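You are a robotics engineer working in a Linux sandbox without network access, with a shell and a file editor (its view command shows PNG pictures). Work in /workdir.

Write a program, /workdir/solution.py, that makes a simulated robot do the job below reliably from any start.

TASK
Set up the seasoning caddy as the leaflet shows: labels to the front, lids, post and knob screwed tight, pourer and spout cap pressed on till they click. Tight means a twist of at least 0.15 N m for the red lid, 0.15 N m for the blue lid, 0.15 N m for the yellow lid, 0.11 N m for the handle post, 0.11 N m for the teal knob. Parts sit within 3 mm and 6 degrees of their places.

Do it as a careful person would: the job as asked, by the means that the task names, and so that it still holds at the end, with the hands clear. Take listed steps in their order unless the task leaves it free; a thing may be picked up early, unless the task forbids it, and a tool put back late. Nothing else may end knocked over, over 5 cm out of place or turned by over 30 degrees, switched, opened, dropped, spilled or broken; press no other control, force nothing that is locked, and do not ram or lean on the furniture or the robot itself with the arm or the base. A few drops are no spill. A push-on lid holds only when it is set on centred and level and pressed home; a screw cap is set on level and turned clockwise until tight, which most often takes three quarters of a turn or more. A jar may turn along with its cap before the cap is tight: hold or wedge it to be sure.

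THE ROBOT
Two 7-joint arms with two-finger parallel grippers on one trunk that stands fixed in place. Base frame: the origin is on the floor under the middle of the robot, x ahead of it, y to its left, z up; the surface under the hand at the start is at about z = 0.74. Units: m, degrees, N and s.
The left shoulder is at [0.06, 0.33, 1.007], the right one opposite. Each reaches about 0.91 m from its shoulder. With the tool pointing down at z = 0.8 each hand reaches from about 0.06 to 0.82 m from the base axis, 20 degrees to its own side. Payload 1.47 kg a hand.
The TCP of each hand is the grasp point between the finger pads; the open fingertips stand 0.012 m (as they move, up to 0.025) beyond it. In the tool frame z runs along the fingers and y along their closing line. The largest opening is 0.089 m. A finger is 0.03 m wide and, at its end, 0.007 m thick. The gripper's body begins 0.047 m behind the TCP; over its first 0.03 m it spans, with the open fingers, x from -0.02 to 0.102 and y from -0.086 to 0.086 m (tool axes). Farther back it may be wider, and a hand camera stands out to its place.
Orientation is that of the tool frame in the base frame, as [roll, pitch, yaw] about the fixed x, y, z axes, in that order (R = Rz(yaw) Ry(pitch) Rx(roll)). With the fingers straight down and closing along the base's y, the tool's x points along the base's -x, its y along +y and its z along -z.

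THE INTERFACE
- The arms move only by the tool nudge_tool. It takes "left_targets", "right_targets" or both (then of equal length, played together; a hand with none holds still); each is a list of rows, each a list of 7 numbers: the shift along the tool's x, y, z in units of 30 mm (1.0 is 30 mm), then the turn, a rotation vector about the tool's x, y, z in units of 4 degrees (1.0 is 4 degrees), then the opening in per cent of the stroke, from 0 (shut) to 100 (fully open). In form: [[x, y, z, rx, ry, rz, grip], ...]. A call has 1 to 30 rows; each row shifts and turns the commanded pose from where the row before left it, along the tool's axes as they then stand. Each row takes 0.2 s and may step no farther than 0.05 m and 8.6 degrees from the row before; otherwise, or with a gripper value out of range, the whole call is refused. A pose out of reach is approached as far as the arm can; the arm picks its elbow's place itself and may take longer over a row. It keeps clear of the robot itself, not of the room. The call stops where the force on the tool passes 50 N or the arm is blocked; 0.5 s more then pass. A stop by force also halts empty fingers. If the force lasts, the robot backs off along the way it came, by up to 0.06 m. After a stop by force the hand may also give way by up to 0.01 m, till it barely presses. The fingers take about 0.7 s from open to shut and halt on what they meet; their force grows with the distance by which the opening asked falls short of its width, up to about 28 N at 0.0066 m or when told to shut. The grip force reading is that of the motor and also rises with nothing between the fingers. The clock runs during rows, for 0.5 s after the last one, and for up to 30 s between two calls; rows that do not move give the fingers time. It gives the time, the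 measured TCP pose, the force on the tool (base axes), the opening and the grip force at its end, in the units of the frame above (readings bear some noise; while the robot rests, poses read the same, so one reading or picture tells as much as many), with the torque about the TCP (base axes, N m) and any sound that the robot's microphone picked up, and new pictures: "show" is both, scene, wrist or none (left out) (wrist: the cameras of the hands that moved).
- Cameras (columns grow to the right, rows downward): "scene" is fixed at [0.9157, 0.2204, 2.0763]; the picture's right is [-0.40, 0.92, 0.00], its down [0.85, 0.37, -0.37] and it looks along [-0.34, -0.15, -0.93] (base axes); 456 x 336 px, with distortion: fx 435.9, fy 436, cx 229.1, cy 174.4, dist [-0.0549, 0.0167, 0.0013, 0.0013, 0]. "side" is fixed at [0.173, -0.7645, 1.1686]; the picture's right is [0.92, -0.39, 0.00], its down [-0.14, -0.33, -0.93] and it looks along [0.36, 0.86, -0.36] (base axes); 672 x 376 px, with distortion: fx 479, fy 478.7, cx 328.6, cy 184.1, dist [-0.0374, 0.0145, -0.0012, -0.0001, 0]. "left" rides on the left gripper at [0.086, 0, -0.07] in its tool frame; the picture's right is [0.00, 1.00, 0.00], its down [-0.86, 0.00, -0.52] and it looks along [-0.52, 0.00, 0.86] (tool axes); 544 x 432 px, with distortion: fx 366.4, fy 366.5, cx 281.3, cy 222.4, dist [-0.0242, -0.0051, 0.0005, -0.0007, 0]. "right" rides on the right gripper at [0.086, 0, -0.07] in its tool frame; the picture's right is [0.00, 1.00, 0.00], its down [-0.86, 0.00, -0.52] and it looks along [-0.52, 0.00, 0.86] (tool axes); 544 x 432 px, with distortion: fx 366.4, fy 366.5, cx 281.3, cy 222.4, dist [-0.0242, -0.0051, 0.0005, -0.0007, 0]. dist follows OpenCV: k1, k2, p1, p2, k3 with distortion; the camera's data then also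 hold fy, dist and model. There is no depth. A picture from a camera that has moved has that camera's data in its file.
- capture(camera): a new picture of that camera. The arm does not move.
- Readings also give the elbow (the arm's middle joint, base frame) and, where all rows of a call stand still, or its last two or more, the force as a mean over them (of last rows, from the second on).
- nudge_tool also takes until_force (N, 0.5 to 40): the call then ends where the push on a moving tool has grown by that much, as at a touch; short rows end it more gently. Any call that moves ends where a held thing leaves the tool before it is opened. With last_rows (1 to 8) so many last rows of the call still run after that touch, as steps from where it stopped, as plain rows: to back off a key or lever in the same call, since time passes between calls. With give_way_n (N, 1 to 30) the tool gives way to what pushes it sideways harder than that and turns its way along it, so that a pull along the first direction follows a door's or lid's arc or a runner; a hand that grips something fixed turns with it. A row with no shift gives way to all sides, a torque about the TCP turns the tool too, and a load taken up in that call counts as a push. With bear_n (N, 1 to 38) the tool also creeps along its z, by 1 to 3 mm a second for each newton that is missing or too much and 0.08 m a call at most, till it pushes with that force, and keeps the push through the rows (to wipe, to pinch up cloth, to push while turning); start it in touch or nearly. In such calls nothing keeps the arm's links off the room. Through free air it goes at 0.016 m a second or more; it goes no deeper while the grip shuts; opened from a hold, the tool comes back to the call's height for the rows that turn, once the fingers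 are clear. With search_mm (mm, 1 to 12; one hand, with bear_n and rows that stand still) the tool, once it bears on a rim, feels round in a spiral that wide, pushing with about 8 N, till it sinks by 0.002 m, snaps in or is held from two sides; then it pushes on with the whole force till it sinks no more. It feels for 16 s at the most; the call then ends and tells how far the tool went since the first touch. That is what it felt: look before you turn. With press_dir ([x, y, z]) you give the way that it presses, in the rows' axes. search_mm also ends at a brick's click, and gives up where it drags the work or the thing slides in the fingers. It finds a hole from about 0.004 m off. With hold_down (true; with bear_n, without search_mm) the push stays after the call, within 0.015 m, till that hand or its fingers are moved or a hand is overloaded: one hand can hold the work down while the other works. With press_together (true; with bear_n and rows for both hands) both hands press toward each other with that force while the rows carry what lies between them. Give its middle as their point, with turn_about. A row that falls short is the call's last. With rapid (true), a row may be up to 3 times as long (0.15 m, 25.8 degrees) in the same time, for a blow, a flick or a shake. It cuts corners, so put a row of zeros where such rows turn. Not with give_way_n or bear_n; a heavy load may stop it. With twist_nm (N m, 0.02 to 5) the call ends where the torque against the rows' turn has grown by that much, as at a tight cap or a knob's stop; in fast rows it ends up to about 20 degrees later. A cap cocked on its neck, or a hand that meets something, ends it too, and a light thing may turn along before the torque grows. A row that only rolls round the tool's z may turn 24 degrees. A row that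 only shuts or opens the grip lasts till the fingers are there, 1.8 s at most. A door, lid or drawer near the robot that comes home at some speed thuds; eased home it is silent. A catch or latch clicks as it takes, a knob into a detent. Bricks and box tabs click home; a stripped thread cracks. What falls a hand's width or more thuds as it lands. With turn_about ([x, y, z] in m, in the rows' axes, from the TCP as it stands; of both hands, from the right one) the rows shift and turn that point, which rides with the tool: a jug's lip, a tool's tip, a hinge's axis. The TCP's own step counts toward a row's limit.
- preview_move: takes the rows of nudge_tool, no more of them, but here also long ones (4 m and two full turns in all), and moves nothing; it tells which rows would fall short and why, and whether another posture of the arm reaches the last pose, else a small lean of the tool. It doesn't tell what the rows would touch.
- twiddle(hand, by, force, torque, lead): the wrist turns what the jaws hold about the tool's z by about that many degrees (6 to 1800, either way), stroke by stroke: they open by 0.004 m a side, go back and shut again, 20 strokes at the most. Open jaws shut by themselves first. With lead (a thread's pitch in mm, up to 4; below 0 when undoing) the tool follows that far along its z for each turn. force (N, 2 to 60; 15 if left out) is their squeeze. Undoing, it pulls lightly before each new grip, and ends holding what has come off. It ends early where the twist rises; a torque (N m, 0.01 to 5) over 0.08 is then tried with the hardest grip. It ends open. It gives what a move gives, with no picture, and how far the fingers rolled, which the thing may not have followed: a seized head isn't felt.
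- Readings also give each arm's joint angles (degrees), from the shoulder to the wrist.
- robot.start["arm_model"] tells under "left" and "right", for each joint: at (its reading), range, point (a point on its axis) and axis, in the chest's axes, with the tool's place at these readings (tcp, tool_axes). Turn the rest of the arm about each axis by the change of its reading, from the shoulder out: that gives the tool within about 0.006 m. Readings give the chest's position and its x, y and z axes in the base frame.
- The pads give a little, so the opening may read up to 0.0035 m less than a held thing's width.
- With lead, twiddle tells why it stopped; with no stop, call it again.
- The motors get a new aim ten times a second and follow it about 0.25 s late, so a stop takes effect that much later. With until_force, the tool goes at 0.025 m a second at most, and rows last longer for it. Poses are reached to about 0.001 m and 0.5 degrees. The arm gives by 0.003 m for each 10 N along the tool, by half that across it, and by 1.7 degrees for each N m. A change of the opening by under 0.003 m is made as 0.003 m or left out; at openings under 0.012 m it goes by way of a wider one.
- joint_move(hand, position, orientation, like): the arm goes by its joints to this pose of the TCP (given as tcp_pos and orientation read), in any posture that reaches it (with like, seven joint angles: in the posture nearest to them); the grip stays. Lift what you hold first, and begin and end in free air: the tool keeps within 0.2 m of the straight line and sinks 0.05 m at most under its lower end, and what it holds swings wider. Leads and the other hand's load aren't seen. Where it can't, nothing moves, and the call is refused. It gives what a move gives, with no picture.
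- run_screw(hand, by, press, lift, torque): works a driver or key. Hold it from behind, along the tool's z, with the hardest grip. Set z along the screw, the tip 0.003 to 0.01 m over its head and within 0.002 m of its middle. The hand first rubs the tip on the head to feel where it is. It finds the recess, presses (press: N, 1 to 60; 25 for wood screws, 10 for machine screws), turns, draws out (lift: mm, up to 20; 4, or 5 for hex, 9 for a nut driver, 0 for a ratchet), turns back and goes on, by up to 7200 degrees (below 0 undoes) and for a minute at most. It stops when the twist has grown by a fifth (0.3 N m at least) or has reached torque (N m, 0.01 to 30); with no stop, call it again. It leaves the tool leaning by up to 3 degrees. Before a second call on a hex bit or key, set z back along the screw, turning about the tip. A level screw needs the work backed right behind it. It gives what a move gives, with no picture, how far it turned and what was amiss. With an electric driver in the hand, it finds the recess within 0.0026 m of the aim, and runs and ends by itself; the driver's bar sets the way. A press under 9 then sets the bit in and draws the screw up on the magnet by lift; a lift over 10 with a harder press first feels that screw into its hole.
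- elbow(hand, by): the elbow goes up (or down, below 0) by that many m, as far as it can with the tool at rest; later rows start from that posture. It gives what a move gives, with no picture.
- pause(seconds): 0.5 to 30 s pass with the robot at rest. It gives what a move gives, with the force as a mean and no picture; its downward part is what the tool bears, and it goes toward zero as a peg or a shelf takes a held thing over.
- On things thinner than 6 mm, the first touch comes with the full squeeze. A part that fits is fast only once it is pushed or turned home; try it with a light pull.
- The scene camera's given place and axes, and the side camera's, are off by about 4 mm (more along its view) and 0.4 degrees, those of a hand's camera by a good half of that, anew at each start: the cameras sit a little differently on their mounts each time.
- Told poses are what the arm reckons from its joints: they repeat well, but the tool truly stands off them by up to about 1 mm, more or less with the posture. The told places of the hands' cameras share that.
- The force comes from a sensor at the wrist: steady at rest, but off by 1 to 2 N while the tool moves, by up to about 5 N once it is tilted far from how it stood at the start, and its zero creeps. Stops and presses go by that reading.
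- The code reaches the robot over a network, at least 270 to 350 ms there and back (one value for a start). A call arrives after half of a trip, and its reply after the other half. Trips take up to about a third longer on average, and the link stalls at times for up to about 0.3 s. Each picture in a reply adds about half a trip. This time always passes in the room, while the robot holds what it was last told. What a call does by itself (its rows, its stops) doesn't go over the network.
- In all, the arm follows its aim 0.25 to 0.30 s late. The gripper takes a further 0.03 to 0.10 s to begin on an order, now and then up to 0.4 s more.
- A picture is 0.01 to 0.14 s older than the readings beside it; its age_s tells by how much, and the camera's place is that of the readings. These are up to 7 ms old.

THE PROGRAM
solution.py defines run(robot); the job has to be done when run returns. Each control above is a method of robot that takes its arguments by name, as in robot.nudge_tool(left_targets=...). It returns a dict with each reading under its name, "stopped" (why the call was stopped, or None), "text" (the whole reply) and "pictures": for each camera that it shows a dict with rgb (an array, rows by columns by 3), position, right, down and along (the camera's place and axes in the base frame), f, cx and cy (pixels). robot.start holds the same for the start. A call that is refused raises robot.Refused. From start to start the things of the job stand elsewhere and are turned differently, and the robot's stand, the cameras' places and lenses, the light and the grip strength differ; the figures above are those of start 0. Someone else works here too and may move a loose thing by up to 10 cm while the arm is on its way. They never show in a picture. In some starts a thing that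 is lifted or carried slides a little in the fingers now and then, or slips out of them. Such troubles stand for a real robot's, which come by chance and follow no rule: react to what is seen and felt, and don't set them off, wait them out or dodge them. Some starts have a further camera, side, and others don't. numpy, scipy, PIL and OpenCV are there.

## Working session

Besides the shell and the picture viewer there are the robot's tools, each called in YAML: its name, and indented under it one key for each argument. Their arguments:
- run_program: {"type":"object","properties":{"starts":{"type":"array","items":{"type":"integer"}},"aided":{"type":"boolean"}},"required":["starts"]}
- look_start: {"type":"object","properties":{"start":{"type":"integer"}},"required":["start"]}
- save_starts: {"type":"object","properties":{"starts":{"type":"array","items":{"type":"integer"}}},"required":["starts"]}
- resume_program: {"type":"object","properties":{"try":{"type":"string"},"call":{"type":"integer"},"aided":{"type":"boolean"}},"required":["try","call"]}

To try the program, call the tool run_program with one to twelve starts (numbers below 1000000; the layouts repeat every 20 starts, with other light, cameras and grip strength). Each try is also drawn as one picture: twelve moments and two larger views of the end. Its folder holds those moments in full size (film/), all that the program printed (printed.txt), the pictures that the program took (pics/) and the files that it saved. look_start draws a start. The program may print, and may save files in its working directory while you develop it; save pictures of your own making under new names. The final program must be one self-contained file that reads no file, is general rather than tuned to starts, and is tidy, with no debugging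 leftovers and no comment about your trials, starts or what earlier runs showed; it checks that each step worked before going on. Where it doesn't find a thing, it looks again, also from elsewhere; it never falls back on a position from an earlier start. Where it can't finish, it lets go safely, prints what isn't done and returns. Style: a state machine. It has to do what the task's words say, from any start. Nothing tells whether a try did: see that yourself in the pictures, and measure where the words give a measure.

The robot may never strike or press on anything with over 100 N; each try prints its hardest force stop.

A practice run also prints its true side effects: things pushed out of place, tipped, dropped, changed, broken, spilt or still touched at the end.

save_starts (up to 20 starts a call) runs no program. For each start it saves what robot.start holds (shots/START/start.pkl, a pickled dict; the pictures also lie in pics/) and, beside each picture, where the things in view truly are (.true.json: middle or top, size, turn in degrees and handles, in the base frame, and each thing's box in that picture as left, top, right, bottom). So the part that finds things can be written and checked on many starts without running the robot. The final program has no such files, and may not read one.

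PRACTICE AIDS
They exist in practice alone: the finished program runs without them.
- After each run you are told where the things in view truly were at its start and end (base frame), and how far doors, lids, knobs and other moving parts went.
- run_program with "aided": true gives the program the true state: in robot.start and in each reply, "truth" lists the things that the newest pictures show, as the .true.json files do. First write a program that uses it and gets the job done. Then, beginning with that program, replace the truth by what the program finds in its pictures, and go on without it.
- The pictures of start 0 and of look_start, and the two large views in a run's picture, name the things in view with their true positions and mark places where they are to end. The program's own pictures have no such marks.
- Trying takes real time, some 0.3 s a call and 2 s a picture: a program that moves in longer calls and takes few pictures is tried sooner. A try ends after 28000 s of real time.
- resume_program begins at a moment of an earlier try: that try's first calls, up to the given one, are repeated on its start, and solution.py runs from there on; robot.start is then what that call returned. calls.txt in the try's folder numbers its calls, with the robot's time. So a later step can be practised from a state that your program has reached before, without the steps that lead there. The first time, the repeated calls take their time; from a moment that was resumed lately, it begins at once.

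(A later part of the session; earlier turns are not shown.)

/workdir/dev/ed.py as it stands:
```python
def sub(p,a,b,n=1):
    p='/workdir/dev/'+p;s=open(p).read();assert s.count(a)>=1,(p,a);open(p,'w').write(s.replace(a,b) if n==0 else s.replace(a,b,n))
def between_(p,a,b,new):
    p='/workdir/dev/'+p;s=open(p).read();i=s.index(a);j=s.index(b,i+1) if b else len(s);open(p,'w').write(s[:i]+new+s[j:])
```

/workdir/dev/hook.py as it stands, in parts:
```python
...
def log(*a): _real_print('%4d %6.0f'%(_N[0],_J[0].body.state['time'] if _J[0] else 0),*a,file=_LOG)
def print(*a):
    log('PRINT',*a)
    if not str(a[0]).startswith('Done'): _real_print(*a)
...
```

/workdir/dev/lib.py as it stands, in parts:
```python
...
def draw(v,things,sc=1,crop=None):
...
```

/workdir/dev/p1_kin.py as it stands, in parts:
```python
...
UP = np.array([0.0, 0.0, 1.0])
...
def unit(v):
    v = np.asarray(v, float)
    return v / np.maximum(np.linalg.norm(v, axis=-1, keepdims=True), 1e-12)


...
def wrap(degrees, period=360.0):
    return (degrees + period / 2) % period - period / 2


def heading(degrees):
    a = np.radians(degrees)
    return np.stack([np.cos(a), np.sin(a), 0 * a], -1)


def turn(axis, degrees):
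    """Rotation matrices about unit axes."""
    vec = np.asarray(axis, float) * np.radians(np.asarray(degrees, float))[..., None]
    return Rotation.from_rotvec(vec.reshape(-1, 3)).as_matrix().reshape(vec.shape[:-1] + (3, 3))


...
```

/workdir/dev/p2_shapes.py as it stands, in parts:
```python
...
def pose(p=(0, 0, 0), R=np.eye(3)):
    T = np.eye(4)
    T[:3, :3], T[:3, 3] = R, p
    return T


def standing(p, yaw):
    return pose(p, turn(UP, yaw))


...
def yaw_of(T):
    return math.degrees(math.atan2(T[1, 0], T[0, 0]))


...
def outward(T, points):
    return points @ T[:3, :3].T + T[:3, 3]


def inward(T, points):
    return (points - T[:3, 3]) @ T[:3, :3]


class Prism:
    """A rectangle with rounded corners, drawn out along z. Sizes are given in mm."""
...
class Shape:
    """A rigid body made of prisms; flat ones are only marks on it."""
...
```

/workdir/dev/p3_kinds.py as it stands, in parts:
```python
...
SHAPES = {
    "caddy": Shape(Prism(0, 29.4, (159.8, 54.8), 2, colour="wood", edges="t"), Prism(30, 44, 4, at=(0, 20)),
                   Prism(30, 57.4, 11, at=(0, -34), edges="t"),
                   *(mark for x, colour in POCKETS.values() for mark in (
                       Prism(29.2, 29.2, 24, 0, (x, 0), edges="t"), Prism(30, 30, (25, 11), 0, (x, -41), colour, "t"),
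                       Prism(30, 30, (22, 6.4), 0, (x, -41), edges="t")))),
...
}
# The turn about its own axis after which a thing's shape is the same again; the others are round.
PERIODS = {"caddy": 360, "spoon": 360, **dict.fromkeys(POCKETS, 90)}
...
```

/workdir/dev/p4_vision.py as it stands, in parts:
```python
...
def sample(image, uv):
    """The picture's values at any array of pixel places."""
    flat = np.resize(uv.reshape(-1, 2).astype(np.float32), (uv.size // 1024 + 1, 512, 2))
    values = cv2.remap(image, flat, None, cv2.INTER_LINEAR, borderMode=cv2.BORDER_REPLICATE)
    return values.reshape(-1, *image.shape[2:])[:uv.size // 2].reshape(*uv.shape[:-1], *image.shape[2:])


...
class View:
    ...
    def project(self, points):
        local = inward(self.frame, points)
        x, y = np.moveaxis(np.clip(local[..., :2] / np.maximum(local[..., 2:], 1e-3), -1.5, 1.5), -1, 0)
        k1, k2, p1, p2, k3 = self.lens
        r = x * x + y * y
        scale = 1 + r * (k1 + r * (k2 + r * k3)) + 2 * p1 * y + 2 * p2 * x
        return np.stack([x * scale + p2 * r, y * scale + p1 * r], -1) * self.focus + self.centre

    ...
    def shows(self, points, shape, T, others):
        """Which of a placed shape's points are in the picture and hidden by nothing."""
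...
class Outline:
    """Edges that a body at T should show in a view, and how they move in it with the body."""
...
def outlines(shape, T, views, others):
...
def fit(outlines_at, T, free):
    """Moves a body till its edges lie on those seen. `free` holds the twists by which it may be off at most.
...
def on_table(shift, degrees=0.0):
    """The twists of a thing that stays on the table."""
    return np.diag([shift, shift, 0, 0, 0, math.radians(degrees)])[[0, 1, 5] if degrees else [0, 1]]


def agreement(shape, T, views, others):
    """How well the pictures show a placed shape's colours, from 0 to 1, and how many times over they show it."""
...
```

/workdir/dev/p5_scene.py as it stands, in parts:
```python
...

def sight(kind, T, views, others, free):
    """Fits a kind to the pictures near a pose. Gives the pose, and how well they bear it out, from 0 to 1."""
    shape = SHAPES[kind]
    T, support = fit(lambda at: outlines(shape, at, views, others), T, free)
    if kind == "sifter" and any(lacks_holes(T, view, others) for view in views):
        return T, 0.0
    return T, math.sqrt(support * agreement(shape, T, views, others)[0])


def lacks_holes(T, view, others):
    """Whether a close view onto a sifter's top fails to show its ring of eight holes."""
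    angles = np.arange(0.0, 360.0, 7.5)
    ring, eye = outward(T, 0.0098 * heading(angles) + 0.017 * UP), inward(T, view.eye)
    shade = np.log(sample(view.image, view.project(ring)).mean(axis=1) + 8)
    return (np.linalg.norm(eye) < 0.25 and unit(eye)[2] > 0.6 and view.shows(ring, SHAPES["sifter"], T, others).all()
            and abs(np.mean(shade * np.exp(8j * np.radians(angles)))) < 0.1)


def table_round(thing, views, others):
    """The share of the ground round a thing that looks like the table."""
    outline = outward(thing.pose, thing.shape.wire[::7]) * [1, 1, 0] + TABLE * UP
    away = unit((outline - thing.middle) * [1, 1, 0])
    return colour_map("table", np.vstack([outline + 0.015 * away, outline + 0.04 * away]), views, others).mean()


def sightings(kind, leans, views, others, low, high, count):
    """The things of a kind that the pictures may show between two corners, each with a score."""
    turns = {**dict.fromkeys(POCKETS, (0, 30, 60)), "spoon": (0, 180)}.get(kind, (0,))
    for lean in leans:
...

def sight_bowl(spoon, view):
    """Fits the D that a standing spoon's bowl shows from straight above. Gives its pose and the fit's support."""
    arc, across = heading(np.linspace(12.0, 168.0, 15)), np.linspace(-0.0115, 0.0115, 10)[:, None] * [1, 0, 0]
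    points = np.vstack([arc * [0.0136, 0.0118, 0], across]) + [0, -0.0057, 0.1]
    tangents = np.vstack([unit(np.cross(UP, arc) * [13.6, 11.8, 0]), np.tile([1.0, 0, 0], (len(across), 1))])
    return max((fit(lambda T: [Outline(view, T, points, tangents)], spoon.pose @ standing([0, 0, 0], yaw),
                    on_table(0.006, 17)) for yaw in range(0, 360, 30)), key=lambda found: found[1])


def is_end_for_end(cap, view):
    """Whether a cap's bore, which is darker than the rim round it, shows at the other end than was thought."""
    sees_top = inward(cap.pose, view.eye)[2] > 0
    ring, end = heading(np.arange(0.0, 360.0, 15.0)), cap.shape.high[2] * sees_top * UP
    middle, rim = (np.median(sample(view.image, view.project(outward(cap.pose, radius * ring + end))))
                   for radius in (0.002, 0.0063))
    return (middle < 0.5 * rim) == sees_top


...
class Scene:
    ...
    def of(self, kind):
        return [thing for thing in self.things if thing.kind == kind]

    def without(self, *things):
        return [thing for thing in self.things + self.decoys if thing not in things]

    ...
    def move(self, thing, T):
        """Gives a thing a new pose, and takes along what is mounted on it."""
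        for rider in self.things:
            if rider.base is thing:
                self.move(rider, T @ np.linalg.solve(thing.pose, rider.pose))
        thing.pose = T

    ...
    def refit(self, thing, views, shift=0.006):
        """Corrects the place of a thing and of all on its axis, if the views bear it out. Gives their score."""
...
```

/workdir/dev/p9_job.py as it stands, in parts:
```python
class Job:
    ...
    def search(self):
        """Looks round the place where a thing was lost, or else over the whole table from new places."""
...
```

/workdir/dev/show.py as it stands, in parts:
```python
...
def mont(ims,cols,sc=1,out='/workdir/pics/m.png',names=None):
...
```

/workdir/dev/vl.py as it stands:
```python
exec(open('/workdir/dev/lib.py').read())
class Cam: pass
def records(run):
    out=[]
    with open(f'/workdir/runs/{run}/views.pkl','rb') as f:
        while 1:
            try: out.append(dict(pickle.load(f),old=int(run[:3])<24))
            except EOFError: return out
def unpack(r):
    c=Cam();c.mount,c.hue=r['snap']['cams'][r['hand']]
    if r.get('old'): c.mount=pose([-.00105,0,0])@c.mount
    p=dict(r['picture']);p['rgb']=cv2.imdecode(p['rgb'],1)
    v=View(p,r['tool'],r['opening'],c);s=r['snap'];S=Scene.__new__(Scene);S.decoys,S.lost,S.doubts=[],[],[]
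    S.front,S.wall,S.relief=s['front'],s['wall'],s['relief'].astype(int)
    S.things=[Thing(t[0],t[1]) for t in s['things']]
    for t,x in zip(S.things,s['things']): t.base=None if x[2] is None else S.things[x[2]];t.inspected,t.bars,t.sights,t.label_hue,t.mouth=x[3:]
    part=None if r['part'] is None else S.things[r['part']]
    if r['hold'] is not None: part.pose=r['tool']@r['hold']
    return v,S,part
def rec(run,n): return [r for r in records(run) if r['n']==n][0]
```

```bash
cd /workdir; sed -n '112,122p' runs/024_start2/calls.txt | cut -c1-330; tail -22 runs/024_start2/log.txt | cut -c1-200; sed -n 20,158p dev/p1_kin.py
```

```text
112 228.8 s nudge_tool
113 230.9 s nudge_tool
114 232.0 s nudge_tool
115 235.0 s nudge_tool
116 238.3 s nudge_tool
117 240.4 s nudge_tool
118 241.9 s nudge_tool
119 243.4 s nudge_tool
120 245.4 s nudge_tool
121 246.8 s nudge_tool
122 248.3 s nudge_tool
 133    258 recover cruet left
 135    262 choose cruet left
 135    262 carry cruet left
 137    263 PRINT Trouble in 'carry': joint_move was refused: it found no way there; nothing moved
 137    263 recover cruet left
 139    266 choose cruet left
 139    266 carry cruet left
 141    268 PRINT Trouble in 'carry': joint_move was refused: it found no way there; nothing moved
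 141    268 recover cruet left
 143    271 choose cruet left
 143    271 give_up cruet left
 143    271 carry cruet left
 146    282 set_down cruet left tilt 30 yaw 89 q [ 24.   2.   6. 140.  52.  33.  75.]
 147    283     hold off 0.0 x 32.0 z 71.3 err [ 0.7 -2.   0.7] tilt 0.2/0.0 dyaw 0.1
 148    286     nudge_tool {'until_force': 4.0} stopped in row 11 (left hand): the force on the tool changed by as muc [] z 0.8182 op 0.0460 F [-0.  0. -3.] Mz 0.02
 150    290     MISS [-1.   0.7 -0.8]
 152    292     refit caddy 0.74 shown 0.17 moved [ 0.9 -2.5] err [ 1.4 -2.4 -0.3] tilt 0.0/0.0 dyaw 0.1
 152    292     refit knob 0.80 shown 0.25 moved [ 0.3 -3.1] err [-0.6 -2.5 -0.1] tilt 0.0/0.0 dyaw 0.0
 152    292     refit spoon 0.22 shown 0.19 moved [0. 0.] err [-17.4 100.8  -0.2] tilt 0.0/0.0 dyaw 32.2
 152    292     refit cruet 0.42 shown 0.20 moved [0.5 1.4] err [ 0.2 -1.1 -0. ] tilt 0.0/0.0 dyaw -0.3
 152    292 finish cruet left
 155    298 PRINT Not done: cruet on the caddy, pepper on the caddy, sifter on the garlic, sifter on the salt, sifter on the pepper, red lid on the garlic, blue lid on the salt, yellow lid on the pepp

def dot(a, b):
    return np.sum(a * b, axis=-1)


def wrap(degrees, period=360.0):
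    return (degrees + period / 2) % period - period / 2


def heading(degrees):
    a = np.radians(degrees)
    return np.stack([np.cos(a), np.sin(a), 0 * a], -1)


def turn(axis, degrees):
    """Rotation matrices about unit axes."""
    vec = np.asarray(axis, float) * np.radians(np.asarray(degrees, float))[..., None]
    return Rotation.from_rotvec(vec.reshape(-1, 3)).as_matrix().reshape(vec.shape[:-1] + (3, 3))


def rotvec(R):
    return Rotation.from_matrix(R).as_rotvec()


def angle_about(axis, a, b):
    return np.degrees(np.arctan2(dot(np.cross(a, b), axis), dot(a, b)))


def pointing_down(yaw, pitch=0.0, roll=0.0):
    """Tool axes with the camera toward `yaw`; pitch leans the hand back from the camera, roll sideways."""
    return turn(UP, yaw) @ turn([0, 1, 0], -np.asarray(pitch)) @ turn([1, 0, 0], 180.0 + np.asarray(roll))


class Arm:
    """Kinematics of one arm, from the model that the robot tells."""

    SQUARE = np.array([0.0, 0.0, 0.0, 90.0, 0.0, 90.0, 0.0])
    # Link, place from the shoulder in the square posture, radius.
    BALLS = np.array([
        (2, 0, -.07, 0, .055), (2, 0, -.07, .11, .055), (2, 0, 0, .13, .055), (3, 0, 0, .21, .05),
        (3, .0525, 0, .293, .052), (4, .0525, .07, .293, .048), (4, .13, .07, .37, .048),
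        (4, .13, 0, .37, .048), (4, .21, 0, .37, .046), (5, .27, .03, .37, .035), (5, .33, .07, .37, .03),
        (5, .395, .065, .37, .043), (6, .395, 0, .37, .045), (6, .471, 0, .39, .043), (6, .471, 0, .33, .04)])

    def __init__(self, start, hand):
        model = start["arm_model"][hand]
        chest, origin = np.array(start["chest axes"]).T, np.array(start["chest position"])
        self.limits = np.array(model["range"], float)
        self.at = np.array(model["at"], float)
        self.points = np.array(model["point"]) @ chest.T + origin
        self.axes = unit(np.array(model["axis"]) @ chest.T)
        self.tcp = chest @ model["tcp"] + origin
        self.tool = Rotation.from_matrix(chest @ np.array(model["tool_axes"]).T).as_matrix()
        self.tcp, self.tool, self.points, self.axes = (a[0] for a in self.forward(self.SQUARE[None]))
        self.at = self.SQUARE
        self.shoulder = self.points[0]

    def links(self, q):
        """How each link has moved from the reference posture: rotations and shifts."""
        steps = turn(self.axes, q - self.at)
        R, t = np.broadcast_to(np.eye(3), (len(q), 3, 3)), np.zeros((len(q), 3))
        Rs, ts = [], []
        for i in range(7):
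            t = t + np.einsum("nij,nj->ni", R, self.points[i] - steps[:, i] @ self.points[i])
            R = R @ steps[:, i]
            Rs.append(R)
            ts.append(t)
        return np.stack(Rs, 1), np.stack(ts, 1)

    def forward(self, q):
        R, t = self.links(q)
        return (R[:, 6] @ self.tcp + t[:, 6], R[:, 6] @ self.tool,
                np.einsum("nkij,kj->nki", R, self.points) + t, np.einsum("nkij,kj->nki", R, self.axes))

    def tool_at(self, q):
        p, R = self.forward(q[None])[:2]
        return pose(p[0], R[0])

    def balls(self, q):
        R, t = self.links(q)
        link = self.BALLS[:, 0].astype(int) - 1
        return np.einsum("nkij,kj->nki", R[:, link], self.shoulder + self.BALLS[:, 1:4]) + t[:, link]

    def postures(self, p, R):
        """The elbow-up joint angles that give a tool pose, and how far each leans from upright."""
        upper, fore = self.points[3] - self.shoulder, self.points[4] - self.points[3]
        flange = self.tcp - self.points[4]
        l1, l2 = np.linalg.norm(upper), np.linalg.norm(fore)
        a = R[:, 2]
        spin = np.radians(np.arange(0.0, 360.0, 3.0))[:, None]
        e = np.tile(np.cos(spin) * R[:, 0] + np.sin(spin) * R[:, 1], (2, 1))
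        branch = np.repeat([1.0, -1.0], len(spin))
        d = p + flange[2] * a - flange[0] * e - self.shoulder
        far = np.linalg.norm(d, axis=1)
        d = unit(d)
        at_wrist = np.arccos(np.clip((l2 ** 2 + far ** 2 - l1 ** 2) / (2 * l2 * far), -1, 1))
        at_shoulder = np.arccos(np.clip((l1 ** 2 + far ** 2 - l2 ** 2) / (2 * l1 * far), -1, 1))
        ratio = np.cos(at_wrist + math.atan2(fore[2], fore[0])) / np.hypot(dot(e, d), d @ a)
        theta = (np.arctan2(d @ a, dot(e, d)) + branch * np.arccos(np.clip(ratio, -1, 1)))[:, None]
        forearm = np.cos(theta) * e + np.sin(theta) * a
        side = unit(np.cross(d, forearm))
        above = np.cross(d, side)
        rise = (at_shoulder + math.atan2(upper[0], upper[2]))[:, None]
        arm = np.cos(rise) * d + np.sin(rise) * above
        wrist = np.cross(e, a)
        lean = angle_about(d, unit(UP - d * d[:, 2:]), above)
        keep = (np.abs(ratio) < 1) & (far < l1 + l2 - 0.004) & (np.abs(lean) < 75)
        signs = np.sign(dot(self.axes, np.array([UP, [0, 1, 0], UP, [0, 1, 0], [1, 0, 0], [0, 1, 0], UP])))
        out = []
        for way in (1.0, -1.0):
            hinge = way * unit(np.cross(UP, arm))
            q = np.stack([angle_about(UP, np.array([0, 1.0, 0]), hinge), angle_about(hinge, UP, arm),
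                          angle_about(arm, hinge, side), angle_about(side, arm, forearm) - 90,
                          angle_about(forearm, side, wrist), angle_about(wrist, forearm, e),
                          angle_about(-a, e * np.sign(self.tool[0, 0]), R[:, 0])], 1)
            out.append(wrap(self.SQUARE + q * signs))
        q, lean, keep = np.vstack(out), np.tile(lean, 2), np.tile(keep, 2)
        keep &= self.room(q).min(axis=1) > 2
        return q[keep], lean[keep]

    def room(self, q):
        """Degrees left to each joint's nearer limit."""
        return np.minimum(q - self.limits[:, 0], self.limits[:, 1] - q)

    def follow(self, q, poses):
        """The joint angles on the way through tool poses, the joints moving as little as they can."""
        q, way = np.array(q, float), []
        for T in poses:
            for _ in range(6):
                at, axes_now, points, axes = (v[0] for v in self.forward(q[None]))
                miss = np.r_[T[:3, 3] - at, 0.3 * rotvec(T[:3, :3] @ axes_now.T)]
                if np.linalg.norm(miss) < 3e-4:
                    break
                J = np.vstack([np.cross(axes, at - points).T, 0.3 * axes.T])
                q = q + np.degrees(J.T @ np.linalg.solve(J @ J.T + 2e-5 * np.eye(6), miss))
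            if np.linalg.norm(miss) > 1e-3:
                return None
            way.append(q)
        return np.array(way)
```

```bash
cd /workdir; grep -n "red lid\|nudge_tool" runs/024_start7/log.txt | awk '$2>=380' | cut -c1-200 | tail -22;  export OMP_NUM_THREADS=1 OPENBLAS_NUM_THREADS=1; python3 - <<'P'
exec(open('/workdir/dev/vl.py').read())
ims=[]
for run,n in (('024_start12',304),('024_start12',242)):
    r=rec(run,n);v,S,part=unpack(r)
    cad=S.of('caddy')[0]
    o=outlines(cad.shape,cad.pose,[v],S.without(cad));print(sum(x.length.sum() for x in o),agreement(cad.shape,cad.pose,[v],S.without(cad)))
    for sh in (.0015,.003,.006): 
        T,sc=sight('caddy',cad.pose,[v],S.without(cad),on_table(sh,2*sh/.006));print(sh,sc,(T-cad.pose)[:2,3]*1e3,yaw_of(T)-yaw_of(cad.pose))
    S.refit(cad,[v])
    ims.append(draw(v,S.things,1))
r=rec('024_start3',512);v,S,part=unpack(r);T,s=sight_bowl(part,v);print(s,yaw_of(T),[t['yaw'] for t in r['truth'] if t['kind']=='spoon'])
part.pose=T@pose([0,0,.04])
im=draw(v,[],4,(part,432));ims.append(np.pad(im,((0,0),(56,56),(0,0))))
r=rec('024_start3',540);v,S,part=unpack(r);T,s=sight_bowl(part,v);print(s,yaw_of(T),[t['yaw'] for t in r['truth'] if t['kind']=='spoon'])
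part.pose=T@pose([0,0,.04])
im=draw(v,[],4,(part,432));ims.append(np.pad(im,((0,0),(56,56),(0,0))))
mont(ims,2)
P
```

```text
282: 382    886     nudge_tool {'until_force': 5} stopped in row 11 (left hand): the force on the tool changed by as muc [] z 0.8714 op 0.0435 F [ 1. -0.  2.] Mz -0.02
283: 383    888     nudge_tool {'bear_n': 7}  [] z 0.8711 op 0.0435 F [-1.  0.  7.] Mz -0.01
284: 384    904     nudge_tool {'bear_n': 10, 'search_mm': 5} stopped in row 3 (left hand): it sank and bears again, or is held from [] z 0.8556 op 0.0435 F [2. 0. 2.] Mz 0.00
285: 384    904 PRINT Trouble in 'seat': the red lid doesn't go into the garlic
286: 384    904 recover red lid left
287: 386    907 choose red lid left
288: 386    907 carry red lid left
289: 389    912 seat red lid left tilt 17 yaw 47 q [16. 33.  1. 82. 15. 73. 59.]
292: 392    917     nudge_tool {'until_force': 5} stopped in row 9 (left hand): the force on the tool changed by as much [] z 0.8752 op 0.0435 F [ 0. -0. -1.] Mz -0.02
293: 393    919     nudge_tool {'bear_n': 7}  [] z 0.8751 op 0.0435 F [-0.  1.  4.] Mz -0.02
294: 394    936     nudge_tool {'bear_n': 10, 'search_mm': 5}  [] z 0.8747 op 0.0435 F [ 3. -2.  6.] Mz -0.03
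296: 395    937 PRINT Trouble in 'seat': the red lid doesn't go into the garlic
297: 395    937 recover red lid left
300: 399    943 choose red lid left
301: 399    943 give_up red lid left
302: 399    943 carry red lid left
303: 402    950     nudge_tool {} stopped in row 11 (left hand): the force on the tool passed its limit  [] z 0.8346 op 0.0431 F [-0.  0.  2.] Mz 0.01
304: 402    950 PRINT Could not set the red lid down: stopped in row 11 (left hand): the force on the tool passed its limit at 53 N (the readings are from after the stop); the commanded pose is now th
305: 402    950 finish red lid left
307: 406    958 PRINT Not done: red lid on the garlic, yellow lid on the pepper, pourer on the cruet, cap on the pourer, post on the caddy, knob on the post, spoon on the caddy.
188.0 (np.float64(0.9487992189792358), np.float64(0.05748638511625766))
0.0015 0.5204631051857392 [ 1.44 -0.23] 0.007161452693253523
0.003 0.5806633259463314 [ 3.49 -0.12] -0.20762096866576485
0.006 0.6957228921662345 [ 3.69 -0.28] -0.02067989067727183
188.72562903334685 (np.float64(0.9570989270216059), np.float64(0.08865767607310138))
0.0015 0.734380249441342 [0.85 0.29] 0.1841896075024323
0.003 0.7453674227145146 [ 0.98 -0.65] 0.19329279431241275
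0.006 0.731582022684593 [ 1.11 -1.59] 0.20100514243050327
0.6922501405580591 -87.37717283039699 [-83.0]
0.7256254214061347 -78.49374101155951 [-79.0]
```

View /workdir/pics/m.png

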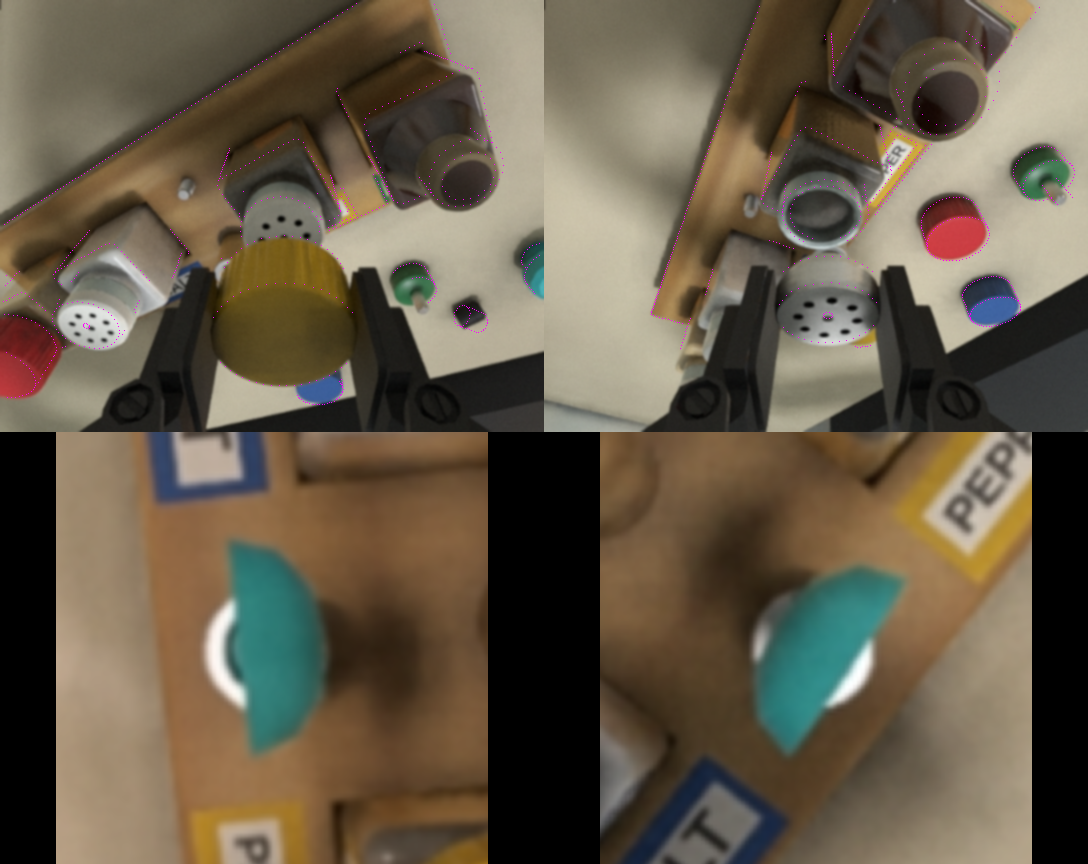

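```bash
cd /workdir; export OMP_NUM_THREADS=1 OPENBLAS_NUM_THREADS=1; sed -n 1,100p dev/p2_shapes.py; python3 - <<'P'
exec(open('/workdir/dev/ed.py').read())
between_('p5_scene.py','def sight(kind','def table_round','''def sight(kind, T, views, others, free):
    """Fits a kind to the pictures near a pose. Gives the pose, and how well they bear it out, from 0 to 1."""
    shape = SHAPES[kind]
    T, support = fit(lambda at: outlines(shape, at, views, others), T, free)
    for view in views if kind == "sifter" else ():
        eye, ring = inward(T, view.eye), outward(T, SIFTER_HOLES)
        if np.linalg.norm(eye) < 0.25 and unit(eye)[2] > 0.6:
            centred, found = find_holes(T, view)
            if found < view.shows(ring, shape, T, others).sum() / 2 - 0.5:
                return T, 0.0
            if found > 2.2:
                T, support = centred, 1.0
    return T, math.sqrt(support * agreement(shape, T, views, others)[0])


def find_holes(T, view):
    """Centres a sifter on the dark holes that a view shows in its top. Gives its pose and about how many they are."""
    cell, steps = 0.0004, np.arange(-50, 51)
    points = outward(T, np.stack(np.broadcast_arrays(cell * steps[:, None], cell * steps, SIFTER_HOLES[0, 2]), -1))
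    shade = np.log(sample(view.image, view.project(points)).mean(axis=-1) + 8)
    spots = cv2.blur(np.minimum(cv2.morphologyEx(shade, cv2.MORPH_BLACKHAT, np.ones((15, 15))), 1), (5, 5))
    rings = np.rint(SIFTER_HOLES @ turn(UP, np.arange(0.0, 45.0, 3.0)) / cell).astype(int)
    counts = np.max([sum(spots[32 + i:69 + i, 32 + j:69 + j] for i, j, _ in ring) for ring in rings], axis=0)
    best = np.unravel_index(counts.argmax(), counts.shape)
    return T @ pose([*(np.array(best) - 18) * cell, 0]), counts.max()


''')
sub('p3_kinds.py',"# The turn about its own","SIFTER_HOLES = np.vstack([0.0098 * heading(np.arange(0.0, 360.0, 45.0)), [0, 0, 0]]) + 0.017 * UP\n# The turn about its own")
P
python3 dev/seats.py '024*' | grep "lid"
cat > dev/cadfit.py <<'P'
exec(open('/workdir/dev/seats.py').read().split("if __name__")[0])
C=[]
for d in sorted(glob.glob('/workdir/runs/024*')):
    for r in records(os.path.basename(d)):
        if r['state'] in('seat','check','approach') and any(t['kind']=='caddy' for t in r['truth']): C.append((d[-8:],r))
C=C[::2];rng=np.random.default_rng(0)
U=[(d,r,unpack(r)) for d,r in C]
def ev(name):
    E=[]
    for d,r,(v,S,part) in U:
        cad=S.of('caddy')[0];p0=cad.pose;cad.shape=SHAPES['caddy']
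        if agreement(cad.shape,cad.pose,[v],S.without(cad))[1]<.05 : continue
        sc=S.refit(cad,[v]);t=np.array([x for x in r['truth'] if x['kind']=='caddy'][0]['centre'])
        E.append((np.linalg.norm((cad.middle-t)[:2])*1e3,sc,r['state']=='seat'));S.move(cad,p0)
    E=np.array(E);s=E[E[:,2]>0]
    print(name,len(E),'mean %.2f p90 %.2f n>3 %d max %.1f score %.2f min %.2f | seat mean %.2f max %.1f'%(E[:,0].mean(),np.percentile(E[:,0],90),(E[:,0]>3).sum(),E[:,0].max(),E[:,1].mean(),E[:,1].min(),s[:,0].mean(),s[:,0].max()))
P0=SHAPES['caddy'].prisms
ev('t')
for z0,ed in ((0,'bt'),(0,'bst'),(2,'bst')):
    SHAPES['caddy']=Shape(Prism(z0,29.4,(159.8,54.8),2,colour='wood',edges=ed),*P0[1:]);ev((z0,ed))
P
python3 dev/cadfit.py
```

```text
EDGE_SPACING = 0.0025
FAINT = 0.06


def pose(p=(0, 0, 0), R=np.eye(3)):
    T = np.eye(4)
    T[:3, :3], T[:3, 3] = R, p
    return T


def standing(p, yaw):
    return pose(p, turn(UP, yaw))


def raised(T, by):
    return pose(T[:3, 3] + by * UP, T[:3, :3])


def yaw_of(T):
    return math.degrees(math.atan2(T[1, 0], T[0, 0]))


def tilt_of(T):
    return math.degrees(math.acos(np.clip(T[2, 2], -1, 1)))


def outward(T, points):
    return points @ T[:3, :3].T + T[:3, 3]


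def inward(T, points):
    return (points - T[:3, 3]) @ T[:3, :3]


class Prism:
    """A rectangle with rounded corners, drawn out along z. Sizes are given in mm."""

    def __init__(self, foot, top, half, corner=None, at=(0, 0), colour=None, edges="", facing_front=False):
        half_x, half_y = np.broadcast_to(half, 2)
        self.half = np.array([half_x, half_y, (top - foot) / 2]) / 1000
        self.corner = (min(half_x, half_y) if corner is None else corner) / 1000
        self.frame = pose(R=turn([1, 0, 0], 90.0 * facing_front)) @ pose(np.array([*at, (foot + top) / 2]) / 1000)
        self.colour, self.edges = colour, edges
        self.solid = top > foot
        self.ring, self.normals = self.rim(max(12, int(self.girth() / EDGE_SPACING)))

    def rim(self, count):
        """Evenly spread points round the section, with their outward normals."""
        angle = np.arange(0.0, 360.0, 3.0) + 1.5
        normals = heading(angle)
        line = np.sign(normals) * (self.half - self.corner) + self.corner * normals
        line, normals = np.vstack([line, line[:1]]), np.vstack([normals, normals[:1]])
        way = np.r_[0, np.cumsum(np.linalg.norm(np.diff(line, axis=0), axis=1) + 1e-9)]
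        where = (np.arange(count) + 0.5) * way[-1] / count
        points, normals = (np.stack([np.interp(where, way, c) for c in a.T], 1) for a in (line, normals))
        return points, unit(normals)

    def girth(self):
        return 4 * (self.half[0] + self.half[1] - 2 * self.corner) + 2 * math.pi * self.corner

    def wire(self):
        """Points on both rims and on four lines between them."""
        spacing = 0.006
        rim = self.rim(max(8, int(self.girth() / spacing)))[0]
        diagonal = heading(np.arange(45.0, 360.0, 90.0))
        corners = np.sign(diagonal) * (self.half - self.corner) + self.corner * diagonal
        heights = np.linspace(-1, 1, 2 + int(2 * self.half[2] / spacing)) * self.half[2]
        points = [rim + z * UP for z in heights[[0, -1]]] + [corners + z * UP for z in heights]
        return outward(self.frame, np.vstack(points))

    def edge_points(self, eye):
        """Points and directions of the edges that face an eye: top rim, bottom rim and side outlines."""
        eye, height = inward(self.frame, eye), self.half[2]
        facing = (dot(eye - self.ring, self.normals) > 0) & self.solid
        points, tangents = [np.zeros((0, 3))], [np.zeros((0, 3))]
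        for name, sign in (("t", 1), ("b", -1)):
            if name in self.edges:
                shown = facing | (sign * eye[2] > height)
                points.append(self.ring[shown] + sign * height * UP)
                tangents.append(np.cross(UP, self.normals[shown]))
        if "s" in self.edges and facing.any():
            bearing = angle_about(UP, -eye * [1, 1, 0], self.ring - eye * [1, 1, 0])
            heights = np.arange(EDGE_SPACING / 2 - height, height, EDGE_SPACING)[:, None] * UP
            points += [self.ring[side] + heights for side in (bearing.argmin(), bearing.argmax())]
            tangents += [np.tile(UP, (2 * len(heights), 1))]
        return outward(self.frame, np.vstack(points)), np.vstack(tangents) @ self.frame[:3, :3].T

    def skin(self):
        """Points on the top and the side, away from their edges, with their normals."""
        inset = min(0.0022, self.half[0] / 2)
        rim, normals = self.rim(int(np.clip(self.girth() / 0.007, 8, 60)))
        points = [(rim - inset * normals) * size + self.half[2] * UP for size in (1, 0.6)]
        facing = [np.tile(UP, (len(rim) * len(points), 1))]
        for z in np.arange(0.004 - self.half[2], self.half[2] - 0.002, 0.009):
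            points.append(rim + z * UP)
            facing.append(normals)
        return outward(self.frame, np.vstack(points)), np.vstack(facing) @ self.frame[:3, :3].T
024_start12 304 yellow lid on the pepper prior [1.2 1.5] caddy [4.9 1.2] top [1.1 0.9] 0.57 hold [0.8 0.2]
024_start3 280 red lid on the garlic prior [ 0.7 -1.9] caddy [ 1.1 -2.1] top [ 0.2 -0.9] 0.83 hold [-0.4 -0.4]
lid 20 mean [1.  1.1 0.6 0.5] max [2.1 4.2 1.2 1.2]
t 151 mean 0.98 p90 1.95 n>3 3 max 4.0 score 0.67 min 0.00 | seat mean 1.04 max 4.0
(0, 'bt') 151 mean 0.96 p90 1.94 n>3 1 max 3.5 score 0.65 min 0.00 | seat mean 0.92 max 2.8
(0, 'bst') 151 mean 0.96 p90 1.90 n>3 1 max 3.5 score 0.65 min 0.00 | seat mean 0.92 max 2.8
(2, 'bst') 151 mean 0.96 p90 1.80 n>3 2 max 3.2 score 0.66 min 0.00 | seat mean 0.93 max 2.7
```

```bash
cd /workdir; export OMP_NUM_THREADS=1 OPENBLAS_NUM_THREADS=1; python3 - <<'P'
exec(open('/workdir/dev/ed.py').read())
sub('p3_kinds.py','colour="wood", edges="t"), Prism(30, 44','colour="wood", edges="bt"), Prism(30, 44')
between_('p5_scene.py','def sight_bowl','def is_end_for_end','''def sight_bowl(spoon, view):
    """Fits the D that a standing spoon's bowl shows from straight above. Gives its pose and the fit's support."""
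    arc, middle = heading(np.linspace(12.0, 168.0, 15)), [0, -0.0057, 0.1]
    chord = np.linspace(-0.012, 0.012, 16)[:, None] * [1, 0, 0] + middle, np.tile([1.0, 0, 0], (16, 1))
    dome = arc * [0.0136, 0.0118, 0] + middle, unit(np.cross(UP, arc) * [13.6, 11.8, 0])
    T, support = max((fit(lambda at: [Outline(view, at, *chord), Outline(view, at, *dome)],
                          spoon.pose @ standing([0, 0, 0], yaw), on_table(0.006, 17)) for yaw in range(0, 360, 30)),
                     key=lambda found: found[1])
    return fit(lambda at: [Outline(view, at, *chord)], T, on_table(0.0004, 8))[0], support


''')
P
cat > /tmp/sp.py <<'P'
exec(open('/workdir/dev/vl.py').read())
for d in sorted(glob.glob('/workdir/runs/02[34]*')):
    for r in records(os.path.basename(d)):
        if r['state'] in('inspect','check') and r['part'] is not None and r['snap']['things'][r['part']][0]=='spoon':
            v,S,part=unpack(r);T,s=sight_bowl(part,v);t=[t for t in r['truth'] if t['kind']=='spoon']
            if t: print(d[-12:],r['n'],r['state'],'%.2f dyaw %.1f'%(s,wrap(yaw_of(T)-t[0]['yaw'])),np.round((T[:2,3]-t[0]['centre'][:2])*1e3,1),'view tilt %.1f'%np.degrees(np.arccos(unit(v.eye-outward(T,.1*UP))[2])))
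P
python3 /tmp/sp.py
```

```text
s/023_start5 588 inspect 0.49 dyaw -90.0 [ 1.1 18.5] view tilt 2.2
s/023_start5 604 inspect 0.67 dyaw -0.2 [ 0.4 -0.1] view tilt 0.4
s/023_start5 643 check 0.39 dyaw -110.2 [64.  19.2] view tilt 31.3
s/023_start5 655 check 0.01 dyaw 56.4 [67.4 22.7] view tilt 37.5
s/023_start5 659 check 0.28 dyaw -66.6 [69.9 16.9] view tilt 1.8
s/024_start0 462 inspect 0.77 dyaw -0.5 [-0.4  0.1] view tilt 0.8
s/024_start0 488 check 0.73 dyaw -1.0 [ 0.6 -0.3] view tilt 0.7
s/024_start3 487 inspect 0.79 dyaw 0.3 [-0.4  0.3] view tilt 0.7
s/024_start3 512 check 0.66 dyaw -0.6 [-0.7 -0.7] view tilt 0.9
s/024_start3 540 check 0.72 dyaw 0.3 [ 0. -0.] view tilt 0.3
s/024_start3 564 check 0.66 dyaw 0.1 [ 0.6 -0.2] view tilt 0.6
s/024_start4 500 inspect 0.78 dyaw 0.5 [ 0.3 -0.2] view tilt 1.6
s/024_start4 529 check 0.73 dyaw -0.0 [-0.2  0.7] view tilt 0.9
s/024_start5 465 inspect 0.71 dyaw -0.2 [ 0.6 -0.4] view tilt 0.5
s/024_start5 490 check 0.68 dyaw -0.4 [ 0.4 -0.1] view tilt 0.3
```

```bash
cd /workdir; python3 - <<'P'
import re,glob,collections
D=collections.defaultdict(list)
for f in sorted(glob.glob('runs/024*/log.txt')):
    L=open(f).read().splitlines()
    for i,l in enumerate(L):
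        m=re.match(r'\s*\d+\s+\d+ seat (.*) (left|right) tilt (\d+)',l)
        if m:
            seq=[]
            for k in L[i+1:]:
                if re.match(r'\s*\d+\s+\d+ [a-zP]',k): seq.append(k.split()[2][:5]);break
                z=re.search(r"nudge_tool \{'(\w).*?(search)?.*z (0\.\d+)",k)
                if z: seq.append(('S' if 'search_mm' in k else z.group(1))+z.group(3)[2:])
            D[m.group(1).split()[-1]].append(' '.join(seq))
for k,v in D.items():
    print(k,'| '.join(x for x in v if k in('post','knob','spoon','cap','pourer') or ' b' in x)[:900], len(v))
P
```

```text
salt  8
garlic  9
cruet  7
pepper u01 b03 check| u02 b01 b01 check| u01 b8188 S11 PRINT 9
sifter  21
lid u00 b00 S01 screw| u01 b02 screw| u00 b00 b8581 screw| u00 b00 S8739 PRINT| u8741 b8739 S02 PRINT| u00 b00 S8610 b00 come_| u00 b8731 S02 PRINT| u01 b02 S00 PRINT| u01 b00 S00 screw| u00 b00 S01 PRINT| u00 b8626 S00 screw| u8736 b8734 S8580 screw| u00 b03 S00 PRINT| u00 b01 S8725 PRINT| u01 b02 S06 PRINT| u00 b03 S04 PRINT| u00 b01 S8704 PRINT| u8714 b8711 S00 PRINT| u8752 b8751 S8747 PRINT 31
pourer u02 come_| u8808 come_| u03 come_| u00 come_| u00 come_| u8806 come_ 6
cap u07 come_| u9138 b02 S9147 PRINT| u9139 b02 S9145 PRINT| u9134 b00 S9143 PRINT| u9138 b01 S9143 PRINT| u04 b05 S01 PRINT| u01 b03 S9145 PRINT| u04 b05 S07 PRINT| u01 come_| u00 come_| u9053 come_ 11
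post u03 screw| u8980 b00 screw| u8887 screw| u00 screw 4
knob u03 screw| u00 screw| u9361 screw| u00 screw 4
spoon u02 check| u8853 check| u02 check| u00 check| u01 check| u02 check 6
```

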